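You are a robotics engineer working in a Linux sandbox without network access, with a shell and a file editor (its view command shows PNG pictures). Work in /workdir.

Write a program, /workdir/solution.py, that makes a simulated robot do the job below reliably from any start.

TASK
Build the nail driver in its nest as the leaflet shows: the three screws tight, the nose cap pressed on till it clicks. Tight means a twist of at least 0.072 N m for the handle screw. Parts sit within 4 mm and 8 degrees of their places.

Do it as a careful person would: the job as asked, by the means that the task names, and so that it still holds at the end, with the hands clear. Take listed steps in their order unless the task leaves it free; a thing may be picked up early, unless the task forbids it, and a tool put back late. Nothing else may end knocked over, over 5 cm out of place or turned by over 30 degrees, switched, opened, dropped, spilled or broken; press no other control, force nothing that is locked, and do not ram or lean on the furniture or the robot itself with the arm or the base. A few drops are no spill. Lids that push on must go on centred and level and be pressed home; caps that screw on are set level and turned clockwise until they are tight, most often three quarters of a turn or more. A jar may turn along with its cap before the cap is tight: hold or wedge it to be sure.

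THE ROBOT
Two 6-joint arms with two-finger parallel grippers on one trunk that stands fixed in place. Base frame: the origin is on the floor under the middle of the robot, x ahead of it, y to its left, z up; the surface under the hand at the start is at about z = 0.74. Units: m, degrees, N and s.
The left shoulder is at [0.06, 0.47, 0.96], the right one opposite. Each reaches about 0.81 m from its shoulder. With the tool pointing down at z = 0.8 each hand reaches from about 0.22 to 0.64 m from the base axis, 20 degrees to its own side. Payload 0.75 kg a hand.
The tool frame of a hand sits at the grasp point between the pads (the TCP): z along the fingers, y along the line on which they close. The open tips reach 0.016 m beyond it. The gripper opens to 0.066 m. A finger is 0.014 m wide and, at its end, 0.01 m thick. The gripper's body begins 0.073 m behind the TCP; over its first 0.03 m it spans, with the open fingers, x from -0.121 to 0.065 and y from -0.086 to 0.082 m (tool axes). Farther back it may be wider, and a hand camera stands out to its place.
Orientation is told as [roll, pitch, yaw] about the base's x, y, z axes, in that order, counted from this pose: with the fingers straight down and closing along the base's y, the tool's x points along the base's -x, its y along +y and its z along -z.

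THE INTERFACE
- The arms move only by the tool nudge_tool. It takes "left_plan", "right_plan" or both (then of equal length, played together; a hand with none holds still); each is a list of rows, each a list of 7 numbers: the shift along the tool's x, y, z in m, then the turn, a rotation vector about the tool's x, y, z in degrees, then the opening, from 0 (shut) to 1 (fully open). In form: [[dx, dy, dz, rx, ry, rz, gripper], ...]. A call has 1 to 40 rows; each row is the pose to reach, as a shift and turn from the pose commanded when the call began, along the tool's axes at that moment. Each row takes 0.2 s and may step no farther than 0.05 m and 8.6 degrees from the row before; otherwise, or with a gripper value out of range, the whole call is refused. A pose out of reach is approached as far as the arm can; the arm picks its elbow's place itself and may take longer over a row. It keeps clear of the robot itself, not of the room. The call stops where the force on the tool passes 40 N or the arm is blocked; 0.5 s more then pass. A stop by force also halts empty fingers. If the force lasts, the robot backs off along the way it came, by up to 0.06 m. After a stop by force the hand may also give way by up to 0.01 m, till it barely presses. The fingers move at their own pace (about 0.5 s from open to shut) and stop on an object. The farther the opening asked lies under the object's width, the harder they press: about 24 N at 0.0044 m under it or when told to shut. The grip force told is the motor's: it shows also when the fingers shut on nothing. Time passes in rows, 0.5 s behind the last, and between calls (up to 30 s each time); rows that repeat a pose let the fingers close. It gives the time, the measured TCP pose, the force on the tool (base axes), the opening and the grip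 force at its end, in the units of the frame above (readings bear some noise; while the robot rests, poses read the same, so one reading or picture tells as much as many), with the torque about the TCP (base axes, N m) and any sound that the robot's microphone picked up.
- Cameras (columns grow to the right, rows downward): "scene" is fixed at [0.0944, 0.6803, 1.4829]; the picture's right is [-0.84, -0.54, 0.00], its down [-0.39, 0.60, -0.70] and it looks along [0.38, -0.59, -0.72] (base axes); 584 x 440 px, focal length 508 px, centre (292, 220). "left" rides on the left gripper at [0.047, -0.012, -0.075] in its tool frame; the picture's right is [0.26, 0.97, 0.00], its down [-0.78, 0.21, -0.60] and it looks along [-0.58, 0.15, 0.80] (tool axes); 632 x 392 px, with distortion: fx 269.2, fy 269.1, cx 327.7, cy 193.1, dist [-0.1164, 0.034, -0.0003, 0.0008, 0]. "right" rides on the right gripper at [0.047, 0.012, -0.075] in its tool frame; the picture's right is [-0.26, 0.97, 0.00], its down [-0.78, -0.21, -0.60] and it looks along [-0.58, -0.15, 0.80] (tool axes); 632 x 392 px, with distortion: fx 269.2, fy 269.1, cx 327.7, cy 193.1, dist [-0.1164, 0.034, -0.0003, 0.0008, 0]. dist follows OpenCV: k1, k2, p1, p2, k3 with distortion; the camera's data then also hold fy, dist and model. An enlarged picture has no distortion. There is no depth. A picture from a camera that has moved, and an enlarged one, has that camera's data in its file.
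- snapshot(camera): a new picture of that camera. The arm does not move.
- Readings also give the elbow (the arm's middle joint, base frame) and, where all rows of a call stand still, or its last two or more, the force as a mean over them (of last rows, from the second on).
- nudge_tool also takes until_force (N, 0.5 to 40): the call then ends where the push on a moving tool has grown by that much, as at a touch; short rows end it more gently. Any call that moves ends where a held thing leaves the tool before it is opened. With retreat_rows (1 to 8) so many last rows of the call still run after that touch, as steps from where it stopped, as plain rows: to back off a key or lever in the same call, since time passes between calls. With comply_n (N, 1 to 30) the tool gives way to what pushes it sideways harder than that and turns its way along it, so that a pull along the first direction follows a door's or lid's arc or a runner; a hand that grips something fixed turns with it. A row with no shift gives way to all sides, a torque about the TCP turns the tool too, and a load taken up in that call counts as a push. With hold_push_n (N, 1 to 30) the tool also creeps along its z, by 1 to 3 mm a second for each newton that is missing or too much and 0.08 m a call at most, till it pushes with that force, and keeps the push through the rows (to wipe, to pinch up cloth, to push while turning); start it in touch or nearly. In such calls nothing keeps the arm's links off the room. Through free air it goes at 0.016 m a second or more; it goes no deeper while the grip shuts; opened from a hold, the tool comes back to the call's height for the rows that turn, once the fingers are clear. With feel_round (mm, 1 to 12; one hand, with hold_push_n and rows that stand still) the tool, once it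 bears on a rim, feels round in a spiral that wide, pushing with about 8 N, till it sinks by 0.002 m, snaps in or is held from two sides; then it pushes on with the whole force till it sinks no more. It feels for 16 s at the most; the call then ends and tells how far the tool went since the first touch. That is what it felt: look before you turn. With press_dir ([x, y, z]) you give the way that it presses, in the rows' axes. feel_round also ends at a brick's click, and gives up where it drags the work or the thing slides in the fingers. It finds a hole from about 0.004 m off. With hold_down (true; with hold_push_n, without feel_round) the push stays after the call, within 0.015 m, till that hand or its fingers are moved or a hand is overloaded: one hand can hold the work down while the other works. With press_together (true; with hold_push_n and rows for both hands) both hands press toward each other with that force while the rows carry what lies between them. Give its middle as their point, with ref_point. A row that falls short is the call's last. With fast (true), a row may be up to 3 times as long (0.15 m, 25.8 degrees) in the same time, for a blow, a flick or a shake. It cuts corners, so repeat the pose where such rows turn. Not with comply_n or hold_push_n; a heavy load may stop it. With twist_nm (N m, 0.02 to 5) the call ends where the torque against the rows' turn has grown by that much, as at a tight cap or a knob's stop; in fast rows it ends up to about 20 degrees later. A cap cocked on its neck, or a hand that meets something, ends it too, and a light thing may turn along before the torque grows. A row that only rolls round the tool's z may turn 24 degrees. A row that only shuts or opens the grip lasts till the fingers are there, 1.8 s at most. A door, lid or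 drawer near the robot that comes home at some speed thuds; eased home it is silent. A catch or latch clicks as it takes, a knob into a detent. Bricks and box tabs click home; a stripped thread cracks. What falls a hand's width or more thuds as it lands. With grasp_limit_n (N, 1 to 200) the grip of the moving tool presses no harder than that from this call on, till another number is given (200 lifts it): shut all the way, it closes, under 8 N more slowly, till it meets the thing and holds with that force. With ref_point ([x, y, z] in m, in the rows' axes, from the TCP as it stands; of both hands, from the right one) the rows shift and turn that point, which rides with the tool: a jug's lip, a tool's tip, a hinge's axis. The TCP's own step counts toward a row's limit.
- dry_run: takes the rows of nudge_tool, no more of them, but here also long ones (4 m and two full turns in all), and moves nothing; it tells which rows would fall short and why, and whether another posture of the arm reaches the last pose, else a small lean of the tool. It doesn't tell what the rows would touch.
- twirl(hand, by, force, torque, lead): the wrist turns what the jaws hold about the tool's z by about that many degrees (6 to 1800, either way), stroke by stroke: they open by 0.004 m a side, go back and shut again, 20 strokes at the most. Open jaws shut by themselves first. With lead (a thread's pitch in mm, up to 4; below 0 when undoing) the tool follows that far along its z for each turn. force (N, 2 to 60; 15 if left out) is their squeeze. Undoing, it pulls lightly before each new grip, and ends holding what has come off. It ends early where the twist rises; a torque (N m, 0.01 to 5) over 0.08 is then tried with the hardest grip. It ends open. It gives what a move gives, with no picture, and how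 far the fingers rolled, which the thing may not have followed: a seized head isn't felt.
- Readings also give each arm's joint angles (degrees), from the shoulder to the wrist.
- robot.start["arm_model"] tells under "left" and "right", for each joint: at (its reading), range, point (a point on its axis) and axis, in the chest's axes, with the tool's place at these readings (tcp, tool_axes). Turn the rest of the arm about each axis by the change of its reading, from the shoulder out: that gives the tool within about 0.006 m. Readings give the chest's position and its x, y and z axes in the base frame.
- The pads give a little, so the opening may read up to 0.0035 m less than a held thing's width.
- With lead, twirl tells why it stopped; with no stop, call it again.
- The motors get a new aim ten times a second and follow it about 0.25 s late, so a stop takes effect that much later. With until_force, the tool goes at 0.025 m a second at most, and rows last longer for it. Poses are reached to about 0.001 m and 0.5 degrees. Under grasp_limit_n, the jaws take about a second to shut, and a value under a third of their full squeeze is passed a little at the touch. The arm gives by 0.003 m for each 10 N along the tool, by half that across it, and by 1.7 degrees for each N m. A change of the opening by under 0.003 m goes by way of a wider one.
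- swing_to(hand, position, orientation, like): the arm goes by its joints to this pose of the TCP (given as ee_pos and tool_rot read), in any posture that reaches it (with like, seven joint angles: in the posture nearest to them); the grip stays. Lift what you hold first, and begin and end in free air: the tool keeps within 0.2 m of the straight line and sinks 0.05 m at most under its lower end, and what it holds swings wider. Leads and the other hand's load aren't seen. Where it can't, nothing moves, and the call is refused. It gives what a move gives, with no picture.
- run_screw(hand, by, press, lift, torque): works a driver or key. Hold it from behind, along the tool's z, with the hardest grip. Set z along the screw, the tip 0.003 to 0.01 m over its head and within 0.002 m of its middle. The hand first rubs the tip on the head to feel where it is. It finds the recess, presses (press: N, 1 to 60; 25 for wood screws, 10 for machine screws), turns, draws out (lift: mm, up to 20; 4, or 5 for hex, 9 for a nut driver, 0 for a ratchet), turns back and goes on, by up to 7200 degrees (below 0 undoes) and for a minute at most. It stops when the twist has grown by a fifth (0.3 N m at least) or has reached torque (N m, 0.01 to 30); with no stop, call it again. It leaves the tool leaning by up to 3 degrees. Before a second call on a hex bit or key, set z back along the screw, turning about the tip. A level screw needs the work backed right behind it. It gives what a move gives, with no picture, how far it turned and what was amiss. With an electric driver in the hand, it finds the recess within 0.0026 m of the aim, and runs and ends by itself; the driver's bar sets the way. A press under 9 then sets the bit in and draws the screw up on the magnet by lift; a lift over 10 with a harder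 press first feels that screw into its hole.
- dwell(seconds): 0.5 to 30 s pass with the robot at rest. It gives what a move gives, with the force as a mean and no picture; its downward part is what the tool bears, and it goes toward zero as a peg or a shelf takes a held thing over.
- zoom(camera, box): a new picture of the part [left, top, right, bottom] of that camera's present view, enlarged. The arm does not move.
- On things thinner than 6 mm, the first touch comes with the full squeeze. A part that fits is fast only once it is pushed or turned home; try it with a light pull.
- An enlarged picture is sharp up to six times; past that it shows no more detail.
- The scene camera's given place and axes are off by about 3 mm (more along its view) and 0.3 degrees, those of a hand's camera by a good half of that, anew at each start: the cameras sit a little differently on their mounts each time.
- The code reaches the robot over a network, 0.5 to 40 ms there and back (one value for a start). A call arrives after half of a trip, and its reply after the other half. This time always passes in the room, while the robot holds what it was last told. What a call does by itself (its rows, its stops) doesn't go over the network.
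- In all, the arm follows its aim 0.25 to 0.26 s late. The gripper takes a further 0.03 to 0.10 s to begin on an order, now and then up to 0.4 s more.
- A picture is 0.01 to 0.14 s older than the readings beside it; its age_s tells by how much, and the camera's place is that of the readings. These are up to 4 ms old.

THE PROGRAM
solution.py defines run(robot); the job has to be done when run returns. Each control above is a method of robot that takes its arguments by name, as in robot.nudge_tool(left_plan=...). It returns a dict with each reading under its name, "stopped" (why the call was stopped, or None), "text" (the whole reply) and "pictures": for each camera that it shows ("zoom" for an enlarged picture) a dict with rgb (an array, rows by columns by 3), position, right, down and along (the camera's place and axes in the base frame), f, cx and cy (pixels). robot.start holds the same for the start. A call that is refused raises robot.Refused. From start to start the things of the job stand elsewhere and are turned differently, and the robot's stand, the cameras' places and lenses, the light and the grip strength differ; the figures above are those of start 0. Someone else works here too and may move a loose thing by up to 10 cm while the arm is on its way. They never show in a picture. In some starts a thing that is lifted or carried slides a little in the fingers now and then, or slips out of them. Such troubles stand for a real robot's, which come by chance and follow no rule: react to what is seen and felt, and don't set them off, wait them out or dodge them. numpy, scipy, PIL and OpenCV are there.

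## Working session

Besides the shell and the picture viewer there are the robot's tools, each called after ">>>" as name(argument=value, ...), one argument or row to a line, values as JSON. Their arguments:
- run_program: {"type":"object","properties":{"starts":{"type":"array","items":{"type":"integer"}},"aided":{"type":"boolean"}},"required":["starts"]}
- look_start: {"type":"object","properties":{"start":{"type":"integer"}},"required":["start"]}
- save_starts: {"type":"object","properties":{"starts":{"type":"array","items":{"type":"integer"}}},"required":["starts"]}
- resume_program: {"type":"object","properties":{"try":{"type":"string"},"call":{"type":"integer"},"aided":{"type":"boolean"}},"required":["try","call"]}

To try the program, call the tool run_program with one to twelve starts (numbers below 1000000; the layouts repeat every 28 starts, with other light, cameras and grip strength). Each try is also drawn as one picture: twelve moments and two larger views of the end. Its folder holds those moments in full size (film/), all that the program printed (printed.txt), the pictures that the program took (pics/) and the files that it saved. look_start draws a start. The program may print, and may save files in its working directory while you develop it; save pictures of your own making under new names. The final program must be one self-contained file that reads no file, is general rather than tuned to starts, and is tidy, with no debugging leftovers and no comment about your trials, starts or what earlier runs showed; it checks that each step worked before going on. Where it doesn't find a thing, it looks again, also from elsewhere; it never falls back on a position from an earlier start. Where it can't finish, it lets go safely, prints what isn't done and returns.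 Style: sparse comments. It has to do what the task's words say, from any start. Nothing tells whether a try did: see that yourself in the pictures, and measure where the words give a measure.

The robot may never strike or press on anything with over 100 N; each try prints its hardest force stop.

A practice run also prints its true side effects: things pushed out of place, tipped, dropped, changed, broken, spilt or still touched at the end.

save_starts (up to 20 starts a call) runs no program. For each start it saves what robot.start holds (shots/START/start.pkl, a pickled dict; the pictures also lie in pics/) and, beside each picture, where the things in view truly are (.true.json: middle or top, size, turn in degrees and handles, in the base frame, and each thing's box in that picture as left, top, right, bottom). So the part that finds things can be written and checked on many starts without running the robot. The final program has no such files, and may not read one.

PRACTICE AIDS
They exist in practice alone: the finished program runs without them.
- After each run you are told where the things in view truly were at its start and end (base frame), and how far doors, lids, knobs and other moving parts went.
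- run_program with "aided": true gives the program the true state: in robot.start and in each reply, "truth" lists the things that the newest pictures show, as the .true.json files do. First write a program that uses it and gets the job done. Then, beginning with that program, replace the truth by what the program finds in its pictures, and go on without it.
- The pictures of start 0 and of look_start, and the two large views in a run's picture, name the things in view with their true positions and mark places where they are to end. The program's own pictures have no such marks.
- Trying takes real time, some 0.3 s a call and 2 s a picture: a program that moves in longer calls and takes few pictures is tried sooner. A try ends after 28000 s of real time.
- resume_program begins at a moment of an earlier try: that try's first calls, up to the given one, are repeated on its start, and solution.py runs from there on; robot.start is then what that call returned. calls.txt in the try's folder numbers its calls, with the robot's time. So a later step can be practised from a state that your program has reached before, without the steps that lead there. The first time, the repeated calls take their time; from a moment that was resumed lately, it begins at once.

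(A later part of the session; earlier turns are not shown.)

>>> run_program(
  starts=[2996,3012,3001,3010,3011,3008,2998,3000,3014,3026,3028],
  aided=true,
)

```text
start 2996: the program ran to its end; ended at 700 s after 306 calls; force stops 0; side effects: none; picture: runs/048_start2996/film.png
truly, at the start (base frame, m): pegged handle half middle [0.316, 0.263, 0.751], turned -130.0 degrees; collared nail tube middle [0.56, -0.085, 0.762], turned -8.0 degrees; brass ram middle [0.507, -0.036, 0.757], turned -8.0 degrees; ram spring middle [0.497, -0.11, 0.757], turned -8.0 degrees; nylon buffer middle [0.489, -0.165, 0.759], turned -8.0 degrees; release button middle [0.537, 0.087, 0.747], turned 162.0 degrees; button spring middle [0.483, -0.209, 0.752], turned -8.0 degrees; drilled handle half middle [0.528, 0.281, 0.749], turned -180.0 degrees; handle screw middle [0.321, 0.12, 0.76], turned -27.0 degrees; handle screw middle [0.284, 0.105, 0.754], turned -112.0 degrees; handle screw middle [0.372, -0.152, 0.754], turned -112.0 degrees; chrome nose cap middle [0.543, -0.209, 0.759], turned -8.0 degrees; electric cross screwdriver middle [0.44, -0.35, 0.899], turned -94.0 degrees; screw stand middle [0.312, -0.235, 0.751], turned -90.0 degrees; way bar (green end pushed in: it drives in; red: o middle [0.436, -0.349, 0.848], slid to 0.005 (shut -0.005, open 0.005); works board middle [0.528, -0.118, 0.749], turned -98.0 degrees
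truly, at the end (base frame, m): pegged handle half middle [0.369, 0.04, 0.757], turned -90.0 degrees; collared nail tube middle [0.561, -0.084, 0.762], turned -7.0 degrees; brass ram middle [0.508, -0.036, 0.757], turned -7.0 degrees; ram spring middle [0.498, -0.11, 0.757], turned -7.0 degrees; nylon buffer middle [0.492, -0.165, 0.759], turned 173.0 degrees; release button middle [0.372, 0.072, 0.763], turned -90.0 degrees; button spring middle [0.371, 0.094, 0.763], turned -180.0 degrees; drilled handle half middle [0.528, 0.281, 0.749], turned -180.0 degrees; handle screw middle [0.402, 0.16, 0.754], turned -175.0 degrees; handle screw middle [0.362, 0.165, 0.754], turned 46.0 degrees; handle screw middle [0.372, -0.152, 0.754], turned -112.0 degrees; electric cross screwdriver middle [0.44, -0.35, 0.899], turned -94.0 degrees; works board middle [0.529, -0.118, 0.749], turned -97.0 degrees; pillar spacer middle [0.322, -0.53, 0.755], turned -90.0 degrees; cross screwdriver middle [0.53, -0.355, 0.837], turned -94.0 degrees; yellow die spring middle [0.392, -0.524, 0.758], turned -90.0 degrees
truly, parts that move: way bar (green end pushed in: it drives in; red: o slides from -5 (shut) to 5 (open) mm: 5 at the start, 5 to 5 on the way, 5 at the end

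start 3012: the program ran to its end; ended at 909 s after 352 calls; force stops 0; side effects: none; picture: runs/048_start3012/film.png
truly, at the start (base frame, m): pegged handle half middle [0.326, 0.268, 0.751], turned -95.0 degrees; collared nail tube middle [0.528, -0.038, 0.762], turned 2.0 degrees; brass ram middle [0.468, 0.001, 0.757], turned 2.0 degrees; ram spring middle [0.471, -0.074, 0.757], turned 2.0 degrees; nylon buffer middle [0.473, -0.129, 0.759], turned 2.0 degrees; release button middle [0.341, -0.069, 0.747], turned -2.0 degrees; button spring middle [0.474, -0.174, 0.752], turned 2.0 degrees; drilled handle half middle [0.565, 0.378, 0.749], turned 78.0 degrees; handle screw middle [0.346, 0.115, 0.76], turned -14.0 degrees; handle screw middle [0.413, -0.137, 0.754], turned -158.0 degrees; chrome nose cap middle [0.534, -0.163, 0.759], turned 2.0 degrees; electric cross screwdriver middle [0.426, -0.267, 0.899], turned -89.0 degrees; way bar (green end pushed in: it drives in; red: o middle [0.422, -0.267, 0.848], slid to 0.005 (shut -0.005, open 0.005); cross screwdriver middle [0.517, -0.267, 0.837], turned -91.0 degrees; screwdriver block middle [0.473, -0.267, 0.775], turned -91.0 degrees; screw stand middle [0.277, -0.166, 0.751], turned -95.0 degrees
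truly, at the end (base frame, m): pegged handle half middle [0.319, 0.09, 0.757], turned -90.0 degrees; collared nail tube middle [0.532, -0.036, 0.762], turned 4.0 degrees; brass ram middle [0.47, 0.001, 0.757], turned 3.0 degrees; ram spring middle [0.475, -0.073, 0.757], turned 3.0 degrees; nylon buffer middle [0.479, -0.128, 0.759], turned -177.0 degrees; release button middle [0.321, 0.124, 0.763], turned -91.0 degrees; button spring middle [0.322, 0.145, 0.763], turned 180.0 degrees; drilled handle half middle [0.565, 0.378, 0.749], turned 78.0 degrees; handle screw middle [0.431, 0.15, 0.754], turned -61.0 degrees; handle screw middle [0.265, -0.085, 0.754], turned 61.0 degrees; handle screw middle [0.413, -0.137, 0.754], turned -158.0 degrees; works board middle [0.506, -0.076, 0.749], turned -87.0 degrees; electric cross screwdriver middle [0.426, -0.267, 0.899], turned -89.0 degrees; screw stand middle [0.277, -0.166, 0.751], turned -95.0 degrees; yellow die spring middle [0.342, -0.539, 0.758], turned -90.0 degrees; yellow die spring middle [0.342, -0.474, 0.758], turned -90.0 degrees
truly, parts that move: way bar (green end pushed in: it drives in; red: o slides from -5 (shut) to 5 (open) mm: 5 at the start, 5 to 5 on the way, 5 at the end; electric cross screwdriver shaft turns from 0 (shut) to 360 (open) degrees: -0 at the start, -0 to -0 on the way, -0 at the end

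start 3001: the program ran to its end; ended at 653 s after 272 calls; force stops 0; side effects: none; picture: runs/048_start3001/film.png
truly, at the start (base frame, m): pegged handle half middle [0.391, 0.213, 0.751], turned 91.0 degrees; collared nail tube middle [0.618, -0.075, 0.762], turned 7.0 degrees; brass ram middle [0.554, -0.041, 0.757], turned 7.0 degrees; ram spring middle [0.564, -0.115, 0.757], turned 7.0 degrees; nylon buffer middle [0.57, -0.17, 0.759], turned 7.0 degrees; release button middle [0.571, 0.086, 0.747], turned -3.0 degrees; button spring middle [0.575, -0.214, 0.752], turned 7.0 degrees; drilled handle half middle [0.566, 0.231, 0.749], turned 126.0 degrees; handle screw middle [0.431, -0.227, 0.754], turned -99.0 degrees; handle screw middle [0.468, -0.196, 0.754], turned -20.0 degrees; handle screw middle [0.598, -0.272, 0.754], turned -158.0 degrees; chrome nose cap middle [0.634, -0.198, 0.759], turned 7.0 degrees; electric cross screwdriver middle [0.472, -0.422, 0.899], turned -75.0 degrees; screw stand middle [0.362, -0.285, 0.751], turned -90.0 degrees; way bar (green end pushed in: it drives in; red: o middle [0.468, -0.423, 0.848], slid to 0.005 (shut -0.005, open 0.005); cross screwdriver middle [0.559, -0.399, 0.837], turned -75.0 degrees
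truly, at the end (base frame, m): pegged handle half middle [0.42, -0.01, 0.757], turned -90.0 degrees; collared nail tube middle [0.619, -0.074, 0.762], turned 8.0 degrees; brass ram middle [0.555, -0.041, 0.757], turned 7.0 degrees; release button middle [0.422, 0.023, 0.763], turned -91.0 degrees; button spring middle [0.423, 0.044, 0.762], turned -1.0 degrees; drilled handle half middle [0.566, 0.231, 0.749], turned 126.0 degrees; handle screw middle [0.412, -0.183, 0.754], turned -26.0 degrees; handle screw middle [0.381, -0.061, 0.76], turned 19.0 degrees; chrome nose cap middle [0.636, -0.197, 0.759], turned 8.0 degrees; works board middle [0.596, -0.115, 0.749], turned -83.0 degrees; electric cross screwdriver middle [0.472, -0.422, 0.899], turned -75.0 degrees; way bar (green end pushed in: it drives in; red: o middle [0.468, -0.423, 0.848], slid to 0.005 (shut -0.005, open 0.005); screw stand middle [0.362, -0.285, 0.751], turned -90.0 degrees; cross screwdriver middle [0.559, -0.399, 0.837], turned -75.0 degrees; pillar spacer middle [0.372, -0.58, 0.755], turned -90.0 degrees; yellow die spring middle [0.442, -0.574, 0.758], turned -90.0 degrees
truly, parts that move: way bar (green end pushed in: it drives in; red: o slides from -5 (shut) to 5 (open) mm: 5 at the start, 5 to 5 on the way, 5 at the end; electric cross screwdriver shaft turns from 0 (shut) to 360 (open) degrees: -0 at the start, -0 to -0 on the way, -0 at the end

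start 3010: the program ran to its end; ended at 667 s after 301 calls; force stops 0; side effects: none; picture: runs/048_start3010/film.png
truly, at the start (base frame, m): pegged handle half middle [0.355, 0.141, 0.751], turned -96.0 degrees; collared nail tube middle [0.567, -0.172, 0.762], turned 6.0 degrees; brass ram middle [0.504, -0.138, 0.757], turned 6.0 degrees; ram spring middle [0.512, -0.212, 0.757], turned 6.0 degrees; nylon buffer middle [0.518, -0.266, 0.759], turned 6.0 degrees; release button middle [0.437, 0.265, 0.747], turned 95.0 degrees; button spring middle [0.522, -0.311, 0.752], turned 6.0 degrees; drilled handle half middle [0.541, 0.108, 0.749], turned -68.0 degrees; handle screw middle [0.278, -0.227, 0.754], turned 130.0 degrees; handle screw middle [0.38, -0.254, 0.754], turned -77.0 degrees; handle screw middle [0.385, -0.011, 0.76], turned 4.0 degrees; chrome nose cap middle [0.581, -0.296, 0.759], turned 6.0 degrees; electric cross screwdriver middle [0.472, -0.447, 0.899], turned -83.0 degrees; way bar (green end pushed in: it drives in; red: o middle [0.467, -0.448, 0.848], slid to 0.005 (shut -0.005, open 0.005); cross screwdriver middle [0.561, -0.436, 0.837], turned -83.0 degrees; screw stand middle [0.312, -0.335, 0.751], turned -90.0 degrees
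truly, at the end (base frame, m): pegged handle half middle [0.369, -0.06, 0.757], turned -90.0 degrees; collared nail tube middle [0.567, -0.172, 0.762], turned 7.0 degrees; brass ram middle [0.504, -0.138, 0.757], turned 6.0 degrees; ram spring middle [0.512, -0.212, 0.757], turned 6.0 degrees; nylon buffer middle [0.52, -0.266, 0.759], turned -174.0 degrees; release button middle [0.371, -0.026, 0.763], turned -91.0 degrees; button spring middle [0.372, -0.006, 0.762], turned 179.0 degrees; drilled handle half middle [0.541, 0.108, 0.749], turned -68.0 degrees; handle screw middle [0.359, -0.228, 0.754], turned 88.0 degrees; handle screw middle [0.338, 0.053, 0.754], turned -96.0 degrees; chrome nose cap middle [0.582, -0.295, 0.759], turned 7.0 degrees; electric cross screwdriver middle [0.472, -0.447, 0.899], turned -83.0 degrees; works board middle [0.544, -0.212, 0.749], turned -84.0 degrees; way bar (green end pushed in: it drives in; red: o middle [0.467, -0.448, 0.848], slid to 0.005 (shut -0.005, open 0.005); cross screwdriver middle [0.561, -0.436, 0.837], turned -83.0 degrees; screw stand middle [0.312, -0.335, 0.751], turned -90.0 degrees
truly, parts that move: way bar (green end pushed in: it drives in; red: o slides from -5 (shut) to 5 (open) mm: 5 at the start, 5 to 5 on the way, 5 at the end

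start 3011: the program ran to its end; ended at 682 s after 309 calls; force stops 0; side effects: none; picture: runs/048_start3011/film.png
truly, at the start (base frame, m): pegged handle half middle [0.423, 0.319, 0.751], turned -87.0 degrees; collared nail tube middle [0.599, -0.035, 0.762], turned -21.0 degrees; brass ram middle [0.559, 0.025, 0.757], turned -22.0 degrees; ram spring middle [0.532, -0.045, 0.757], turned -22.0 degrees; nylon buffer middle [0.511, -0.096, 0.759], turned -22.0 degrees; release button middle [0.585, 0.162, 0.747], turned -23.0 degrees; button spring middle [0.495, -0.138, 0.752], turned -22.0 degrees; drilled handle half middle [0.602, 0.312, 0.749], turned 1.0 degrees; handle screw middle [0.362, -0.067, 0.754], turned -51.0 degrees; handle screw middle [0.387, 0.219, 0.754], turned 100.0 degrees; handle screw middle [0.727, -0.21, 0.754], turned 65.0 degrees; chrome nose cap middle [0.554, -0.151, 0.759], turned -21.0 degrees; screw stand middle [0.362, -0.185, 0.751], turned -90.0 degrees; electric cross screwdriver middle [0.52, -0.314, 0.899], turned -58.0 degrees; way bar (green end pushed in: it drives in; red: o middle [0.516, -0.317, 0.848], slid to 0.005 (shut -0.005, open 0.005); cross screwdriver middle [0.597, -0.267, 0.837], turned -58.0 degrees
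truly, at the end (base frame, m): pegged handle half middle [0.42, 0.089, 0.757], turned -90.0 degrees; collared nail tube middle [0.601, -0.033, 0.762], turned -21.0 degrees; brass ram middle [0.561, 0.026, 0.757], turned -21.0 degrees; ram spring middle [0.535, -0.043, 0.757], turned 159.0 degrees; nylon buffer middle [0.514, -0.094, 0.759], turned -21.0 degrees; release button middle [0.423, 0.122, 0.763], turned -89.0 degrees; button spring middle [0.422, 0.143, 0.763], turned 0.0 degrees; drilled handle half middle [0.602, 0.312, 0.749], turned 1.0 degrees; handle screw middle [0.362, -0.067, 0.754], turned -51.0 degrees; works board middle [0.562, -0.058, 0.749], turned -111.0 degrees; pillar spacer middle [0.372, -0.48, 0.755], turned -90.0 degrees; screw stand middle [0.362, -0.185, 0.751], turned -90.0 degrees; pillar spacer middle [0.372, -0.545, 0.755], turned -90.0 degrees; yellow die spring middle [0.442, -0.474, 0.758], turned -90.0 degrees; way bar (green end pushed in: it drives in; red: o middle [0.516, -0.317, 0.848], slid to 0.005 (shut -0.005, open 0.005); yellow die spring middle [0.442, -0.539, 0.758], turned -90.0 degrees
truly, parts that move: way bar (green end pushed in: it drives in; red: o slides from -5 (shut) to 5 (open) mm: 5 at the start, 5 to 5 on the way, 5 at the end; electric cross screwdriver shaft turns from 0 (shut) to 360 (open) degrees: -0 at the start, -0 to -0 on the way, -0 at the end

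start 3008: the program ran to its end; ended at 587 s after 254 calls; force stops 0; side effects: none; picture: runs/048_start3008/film.png
truly, at the start (base frame, m): pegged handle half middle [0.383, 0.215, 0.751], turned 6.0 degrees; collared nail tube middle [0.548, -0.056, 0.762], turned 1.0 degrees; brass ram middle [0.489, -0.016, 0.757], turned 1.0 degrees; ram spring middle [0.49, -0.091, 0.757], turned 1.0 degrees; nylon buffer middle [0.491, -0.146, 0.759], turned 1.0 degrees; release button middle [0.349, 0.352, 0.747], turned -27.0 degrees; button spring middle [0.492, -0.191, 0.752], turned 1.0 degrees; drilled handle half middle [0.593, 0.247, 0.749], turned -5.0 degrees; handle screw middle [0.314, -0.117, 0.754], turned -119.0 degrees; handle screw middle [0.373, -0.16, 0.754], turned 79.0 degrees; handle screw middle [0.426, -0.205, 0.754], turned 27.0 degrees; chrome nose cap middle [0.551, -0.181, 0.759], turned 1.0 degrees; electric cross screwdriver middle [0.392, -0.326, 0.899], turned -99.0 degrees; way bar (green end pushed in: it drives in; red: o middle [0.388, -0.325, 0.848], slid to 0.005 (shut -0.005, open 0.005); cross screwdriver middle [0.481, -0.34, 0.837], turned -99.0 degrees; electric cross screwdriver shaft middle [0.393, -0.326, 0.795], turned to -0.0 degrees (shut 0.0, open 360.0)
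truly, at the end (base frame, m): pegged handle half middle [0.37, 0.039, 0.757], turned -90.0 degrees; collared nail tube middle [0.548, -0.056, 0.762], turned 1.0 degrees; brass ram middle [0.489, -0.016, 0.757], turned 1.0 degrees; ram spring middle [0.49, -0.091, 0.757], turned 1.0 degrees; nylon buffer middle [0.491, -0.146, 0.759], turned 1.0 degrees; release button middle [0.373, 0.072, 0.763], turned -90.0 degrees; button spring middle [0.372, 0.093, 0.762], turned 180.0 degrees; drilled handle half middle [0.593, 0.247, 0.749], turned -5.0 degrees; handle screw middle [0.314, -0.117, 0.754], turned -119.0 degrees; handle screw middle [0.373, -0.16, 0.754], turned 79.0 degrees; handle screw middle [0.355, -0.129, 0.754], turned -42.0 degrees; chrome nose cap middle [0.552, -0.181, 0.759], turned 1.0 degrees; works board middle [0.522, -0.094, 0.749], turned -89.0 degrees; electric cross screwdriver middle [0.392, -0.326, 0.899], turned -99.0 degrees; way bar (green end pushed in: it drives in; red: o middle [0.388, -0.325, 0.848], slid to 0.005 (shut -0.005, open 0.005); cross screwdriver middle [0.481, -0.34, 0.837], turned -99.0 degrees
truly, parts that move: way bar (green end pushed in: it drives in; red: o slides from -5 (shut) to 5 (open) mm: 5 at the start, 5 to 5 on the way, 5 at the end; electric cross screwdriver shaft turns from 0 (shut) to 360 (open) degrees: -0 at the start, -0 to -0 on the way, -0 at the end

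start 2998: the program ran to its end; ended at 1460 s after 576 calls; force stops 0; side effects: none; picture: runs/048_start2998/film.png
truly, at the start (base frame, m): pegged handle half middle [0.342, 0.15, 0.751], turned -94.0 degrees; collared nail tube middle [0.541, -0.202, 0.762], turned -17.0 degrees; brass ram middle [0.497, -0.145, 0.757], turned -17.0 degrees; ram spring middle [0.475, -0.216, 0.757], turned -17.0 degrees; nylon buffer middle [0.458, -0.269, 0.759], turned -17.0 degrees; release button middle [0.547, 0.256, 0.747], turned 104.0 degrees; button spring middle [0.445, -0.312, 0.752], turned -17.0 degrees; drilled handle half middle [0.508, 0.093, 0.749], turned -105.0 degrees; handle screw middle [0.334, -0.094, 0.76], turned -95.0 degrees; handle screw middle [0.303, -0.22, 0.754], turned 97.0 degrees; handle screw middle [0.353, -0.034, 0.76], turned 18.0 degrees; chrome nose cap middle [0.505, -0.321, 0.759], turned -17.0 degrees; electric cross screwdriver middle [0.397, -0.429, 0.899], turned -100.0 degrees; way bar (green end pushed in: it drives in; red: o middle [0.392, -0.428, 0.848], slid to 0.005 (shut -0.005, open 0.005); cross screwdriver middle [0.485, -0.445, 0.837], turned -100.0 degrees; screwdriver block middle [0.442, -0.437, 0.775], turned -100.0 degrees
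truly, at the end (base frame, m): pegged handle half middle [0.37, -0.06, 0.757], turned -90.0 degrees; collared nail tube middle [0.54, -0.202, 0.762], turned -17.0 degrees; brass ram middle [0.496, -0.145, 0.757], turned -18.0 degrees; ram spring middle [0.475, -0.216, 0.757], turned 162.0 degrees; nylon buffer middle [0.459, -0.269, 0.759], turned 162.0 degrees; release button middle [0.356, 0.063, 0.747], turned -4.0 degrees; button spring middle [0.378, -0.04, 0.754], turned 45.0 degrees; drilled handle half middle [0.508, 0.093, 0.749], turned -105.0 degrees; handle screw middle [0.334, -0.094, 0.76], turned -95.0 degrees; handle screw middle [0.303, -0.22, 0.754], turned 97.0 degrees; handle screw middle [0.32, -0.13, 0.76], turned -161.0 degrees; chrome nose cap middle [0.503, -0.321, 0.759], turned -17.0 degrees; works board middle [0.503, -0.229, 0.749], turned -108.0 degrees; screw stand middle [0.312, -0.335, 0.751], turned -90.0 degrees; rusty striker middle [0.392, 0.53, 0.792], turned -90.0 degrees; striker stand middle [0.392, 0.53, 0.76], turned -90.0 degrees
truly, parts that move: way bar (green end pushed in: it drives in; red: o slides from -5 (shut) to 5 (open) mm: 5 at the start, 5 to 5 on the way, 5 at the end; electric cross screwdriver shaft turns from 0 (shut) to 360 (open) degrees: -0 at the start, -0 to -0 on the way, -0 at the end

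start 3000: the program ran to its end; ended at 653 s after 300 calls; force stops 0; side effects: none; picture: runs/048_start3000/film.png
truly, at the start (base frame, m): pegged handle half middle [0.322, 0.257, 0.751], turned -107.0 degrees; collared nail tube middle [0.573, -0.134, 0.762], turned -5.0 degrees; brass ram middle [0.518, -0.087, 0.757], turned -5.0 degrees; ram spring middle [0.511, -0.161, 0.757], turned -5.0 degrees; nylon buffer middle [0.506, -0.216, 0.759], turned -5.0 degrees; release button middle [0.563, 0.313, 0.747], turned -20.0 degrees; button spring middle [0.502, -0.261, 0.752], turned -5.0 degrees; drilled handle half middle [0.548, 0.144, 0.749], turned -88.0 degrees; handle screw middle [0.363, -0.014, 0.76], turned 102.0 degrees; handle screw middle [0.369, -0.059, 0.76], turned 86.0 degrees; handle screw middle [0.565, -0.395, 0.754], turned 46.0 degrees; chrome nose cap middle [0.562, -0.258, 0.759], turned -5.0 degrees; electric cross screwdriver middle [0.402, -0.374, 0.899], turned -108.0 degrees; way bar (green end pushed in: it drives in; red: o middle [0.397, -0.372, 0.848], slid to 0.005 (shut -0.005, open 0.005); electric cross screwdriver shaft middle [0.402, -0.374, 0.795], turned to -0.0 degrees (shut 0.0, open 360.0); screw stand middle [0.312, -0.285, 0.751], turned -90.0 degrees
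truly, at the end (base frame, m): pegged handle half middle [0.369, -0.01, 0.757], turned -90.0 degrees; collared nail tube middle [0.573, -0.134, 0.762], turned -5.0 degrees; brass ram middle [0.518, -0.087, 0.757], turned -5.0 degrees; ram spring middle [0.511, -0.161, 0.757], turned -5.0 degrees; nylon buffer middle [0.506, -0.216, 0.759], turned -5.0 degrees; release button middle [0.372, 0.022, 0.763], turned -90.0 degrees; button spring middle [0.371, 0.043, 0.766], turned 137.0 degrees; drilled handle half middle [0.548, 0.144, 0.749], turned -88.0 degrees; handle screw middle [0.363, -0.014, 0.76], turned 102.0 degrees; handle screw middle [0.335, -0.06, 0.76], turned -24.0 degrees; chrome nose cap middle [0.562, -0.258, 0.759], turned -5.0 degrees; electric cross screwdriver middle [0.402, -0.374, 0.899], turned -108.0 degrees; way bar (green end pushed in: it drives in; red: o middle [0.397, -0.372, 0.848], slid to 0.005 (shut -0.005, open 0.005); cross screwdriver middle [0.487, -0.402, 0.837], turned -108.0 degrees; works board middle [0.542, -0.168, 0.749], turned -95.0 degrees; pillar spacer middle [0.322, -0.58, 0.755], turned -90.0 degrees
truly, parts that move: way bar (green end pushed in: it drives in; red: o slides from -5 (shut) to 5 (open) mm: 5 at the start, 5 to 5 on the way, 5 at the end; electric cross screwdriver shaft turns from 0 (shut) to 360 (open) degrees: -0 at the start, -0 to -0 on the way, -0 at the end

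start 3014: the program ran to its end; ended at 506 s after 223 calls; force stops 0; side effects: none; picture: runs/048_start3014/film.png
truly, at the start (base frame, m): pegged handle half middle [0.361, 0.17, 0.751], turned -18.0 degrees; collared nail tube middle [0.578, -0.138, 0.762], turned -3.0 degrees; brass ram middle [0.521, -0.094, 0.757], turned -3.0 degrees; ram spring middle [0.517, -0.168, 0.757], turned -3.0 degrees; nylon buffer middle [0.514, -0.223, 0.759], turned -3.0 degrees; release button middle [0.498, 0.211, 0.747], turned -160.0 degrees; button spring middle [0.512, -0.268, 0.752], turned -3.0 degrees; drilled handle half middle [0.56, 0.075, 0.749], turned 92.0 degrees; handle screw middle [0.279, -0.168, 0.754], turned 176.0 degrees; handle screw middle [0.366, -0.104, 0.76], turned -149.0 degrees; handle screw middle [0.368, -0.228, 0.754], turned -147.0 degrees; chrome nose cap middle [0.572, -0.263, 0.759], turned -3.0 degrees; electric cross screwdriver middle [0.437, -0.394, 0.899], turned -73.0 degrees; cross screwdriver middle [0.523, -0.367, 0.837], turned -73.0 degrees; way bar (green end pushed in: it drives in; red: o middle [0.433, -0.395, 0.848], slid to 0.005 (shut -0.005, open 0.005); screwdriver block middle [0.482, -0.38, 0.775], turned -73.0 degrees
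truly, at the end (base frame, m): pegged handle half middle [0.369, -0.01, 0.757], turned -90.0 degrees; collared nail tube middle [0.578, -0.138, 0.762], turned -3.0 degrees; brass ram middle [0.521, -0.094, 0.757], turned -3.0 degrees; ram spring middle [0.517, -0.169, 0.757], turned -3.0 degrees; nylon buffer middle [0.514, -0.223, 0.759], turned -3.0 degrees; release button middle [0.372, 0.023, 0.763], turned -92.0 degrees; button spring middle [0.372, 0.043, 0.762], turned 178.0 degrees; drilled handle half middle [0.56, 0.075, 0.749], turned 92.0 degrees; handle screw middle [0.279, -0.168, 0.754], turned 176.0 degrees; handle screw middle [0.366, -0.104, 0.76], turned -149.0 degrees; handle screw middle [0.368, -0.228, 0.754], turned -147.0 degrees; chrome nose cap middle [0.572, -0.263, 0.759], turned -3.0 degrees; electric cross screwdriver middle [0.437, -0.394, 0.899], turned -73.0 degrees; works board middle [0.548, -0.174, 0.749], turned -93.0 degrees; cross screwdriver middle [0.523, -0.367, 0.837], turned -73.0 degrees; screw stand middle [0.312, -0.285, 0.751], turned -90.0 degrees
truly, parts that move: way bar (green end pushed in: it drives in; red: o slides from -5 (shut) to 5 (open) mm: 5 at the start, 5 to 5 on the way, 5 at the end; electric cross screwdriver shaft turns from 0 (shut) to 360 (open) degrees: -0 at the start, -0 to -0 on the way, -0 at the end

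start 3026: the program ran to its end; ended at 868 s after 403 calls; force stops 0; side effects: none; picture: runs/048_start3026/film.png
truly, at the start (base frame, m): pegged handle half middle [0.342, 0.15, 0.751], turned -94.0 degrees; collared nail tube middle [0.541, -0.202, 0.762], turned -17.0 degrees; brass ram middle [0.497, -0.145, 0.757], turned -17.0 degrees; ram spring middle [0.475, -0.216, 0.757], turned -17.0 degrees; nylon buffer middle [0.458, -0.269, 0.759], turned -17.0 degrees; release button middle [0.547, 0.256, 0.747], turned 104.0 degrees; button spring middle [0.445, -0.312, 0.752], turned -17.0 degrees; drilled handle half middle [0.508, 0.093, 0.749], turned -105.0 degrees; handle screw middle [0.334, -0.094, 0.76], turned -95.0 degrees; handle screw middle [0.353, -0.034, 0.76], turned 18.0 degrees; chrome nose cap middle [0.504, -0.321, 0.759], turned -17.0 degrees; electric cross screwdriver middle [0.397, -0.429, 0.899], turned -100.0 degrees; cross screwdriver middle [0.485, -0.445, 0.837], turned -100.0 degrees; way bar (green end pushed in: it drives in; red: o middle [0.392, -0.428, 0.848], slid to 0.005 (shut -0.005, open 0.005); screwdriver block middle [0.442, -0.437, 0.775], turned -100.0 degrees; screw stand middle [0.312, -0.335, 0.751], turned -90.0 degrees
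truly, at the end (base frame, m): pegged handle half middle [0.369, -0.06, 0.757], turned -90.0 degrees; collared nail tube middle [0.539, -0.202, 0.762], turned -18.0 degrees; brass ram middle [0.496, -0.145, 0.757], turned -18.0 degrees; ram spring middle [0.474, -0.216, 0.757], turned 162.0 degrees; nylon buffer middle [0.457, -0.269, 0.759], turned 162.0 degrees; release button middle [0.371, -0.027, 0.763], turned -90.0 degrees; button spring middle [0.372, -0.005, 0.762], turned -3.0 degrees; drilled handle half middle [0.508, 0.093, 0.749], turned -105.0 degrees; handle screw middle [0.334, -0.094, 0.76], turned -95.0 degrees; handle screw middle [0.303, -0.22, 0.754], turned 96.0 degrees; handle screw middle [0.32, -0.129, 0.76], turned -156.0 degrees; chrome nose cap middle [0.503, -0.321, 0.759], turned 162.0 degrees; works board middle [0.502, -0.229, 0.749], turned -108.0 degrees; rusty striker middle [0.392, 0.53, 0.792], turned -90.0 degrees; striker stand middle [0.392, 0.53, 0.76], turned -90.0 degrees; screw stand middle [0.312, -0.335, 0.751], turned -90.0 degrees
truly, parts that move: way bar (green end pushed in: it drives in; red: o slides from -5 (shut) to 5 (open) mm: 5 at the start, 5 to 5 on the way, 5 at the end; electric cross screwdriver shaft turns from 0 (shut) to 360 (open) degrees: -0 at the start, -0 to -0 on the way, -0 at the end

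start 3028: the program ran to its end; ended at 1258 s after 480 calls; force stops 0; side effects: none; picture: runs/048_start3028/film.png
truly, at the start (base frame, m): pegged handle half middle [0.322, 0.257, 0.751], turned -107.0 degrees; collared nail tube middle [0.573, -0.134, 0.762], turned -5.0 degrees; brass ram middle [0.518, -0.087, 0.757], turned -5.0 degrees; ram spring middle [0.511, -0.161, 0.757], turned -5.0 degrees; nylon buffer middle [0.506, -0.216, 0.759], turned -5.0 degrees; release button middle [0.563, 0.313, 0.747], turned -20.0 degrees; button spring middle [0.502, -0.261, 0.752], turned -5.0 degrees; drilled handle half middle [0.548, 0.144, 0.749], turned -88.0 degrees; handle screw middle [0.363, -0.014, 0.76], turned 102.0 degrees; handle screw middle [0.369, -0.059, 0.76], turned 86.0 degrees; handle screw middle [0.565, -0.395, 0.754], turned 46.0 degrees; chrome nose cap middle [0.562, -0.258, 0.759], turned -5.0 degrees; electric cross screwdriver middle [0.402, -0.374, 0.899], turned -108.0 degrees; way bar (green end pushed in: it drives in; red: o middle [0.397, -0.372, 0.848], slid to 0.005 (shut -0.005, open 0.005); cross screwdriver middle [0.487, -0.402, 0.837], turned -108.0 degrees; electric cross screwdriver shaft middle [0.402, -0.374, 0.795], turned to -0.0 degrees (shut 0.0, open 360.0)
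truly, at the end (base frame, m): pegged handle half middle [0.37, -0.011, 0.757], turned -90.0 degrees; collared nail tube middle [0.573, -0.134, 0.762], turned -5.0 degrees; brass ram middle [0.518, -0.087, 0.757], turned -5.0 degrees; ram spring middle [0.511, -0.161, 0.757], turned -5.0 degrees; nylon buffer middle [0.506, -0.216, 0.759], turned -5.0 degrees; release button middle [0.348, 0.11, 0.747], turned 94.0 degrees; button spring middle [0.502, -0.261, 0.752], turned -5.0 degrees; drilled handle half middle [0.548, 0.144, 0.749], turned -88.0 degrees; handle screw middle [0.363, -0.014, 0.76], turned 102.0 degrees; handle screw middle [0.336, -0.061, 0.76], turned -24.0 degrees; handle screw middle [0.565, -0.395, 0.754], turned 46.0 degrees; chrome nose cap middle [0.562, -0.258, 0.759], turned -5.0 degrees; screw stand middle [0.312, -0.285, 0.751], turned -90.0 degrees; rusty striker middle [0.392, 0.58, 0.792], turned -90.0 degrees; works board middle [0.542, -0.168, 0.749], turned -95.0 degrees; striker stand middle [0.392, 0.58, 0.76], turned -90.0 degrees
truly, parts that move: way bar (green end pushed in: it drives in; red: o slides from -5 (shut) to 5 (open) mm: 5 at the start, 5 to 5 on the way, 5 at the end; electric cross screwdriver shaft turns from 0 (shut) to 360 (open) degrees: -0 at the start, -0 to -0 on the way, -0 at the end
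```

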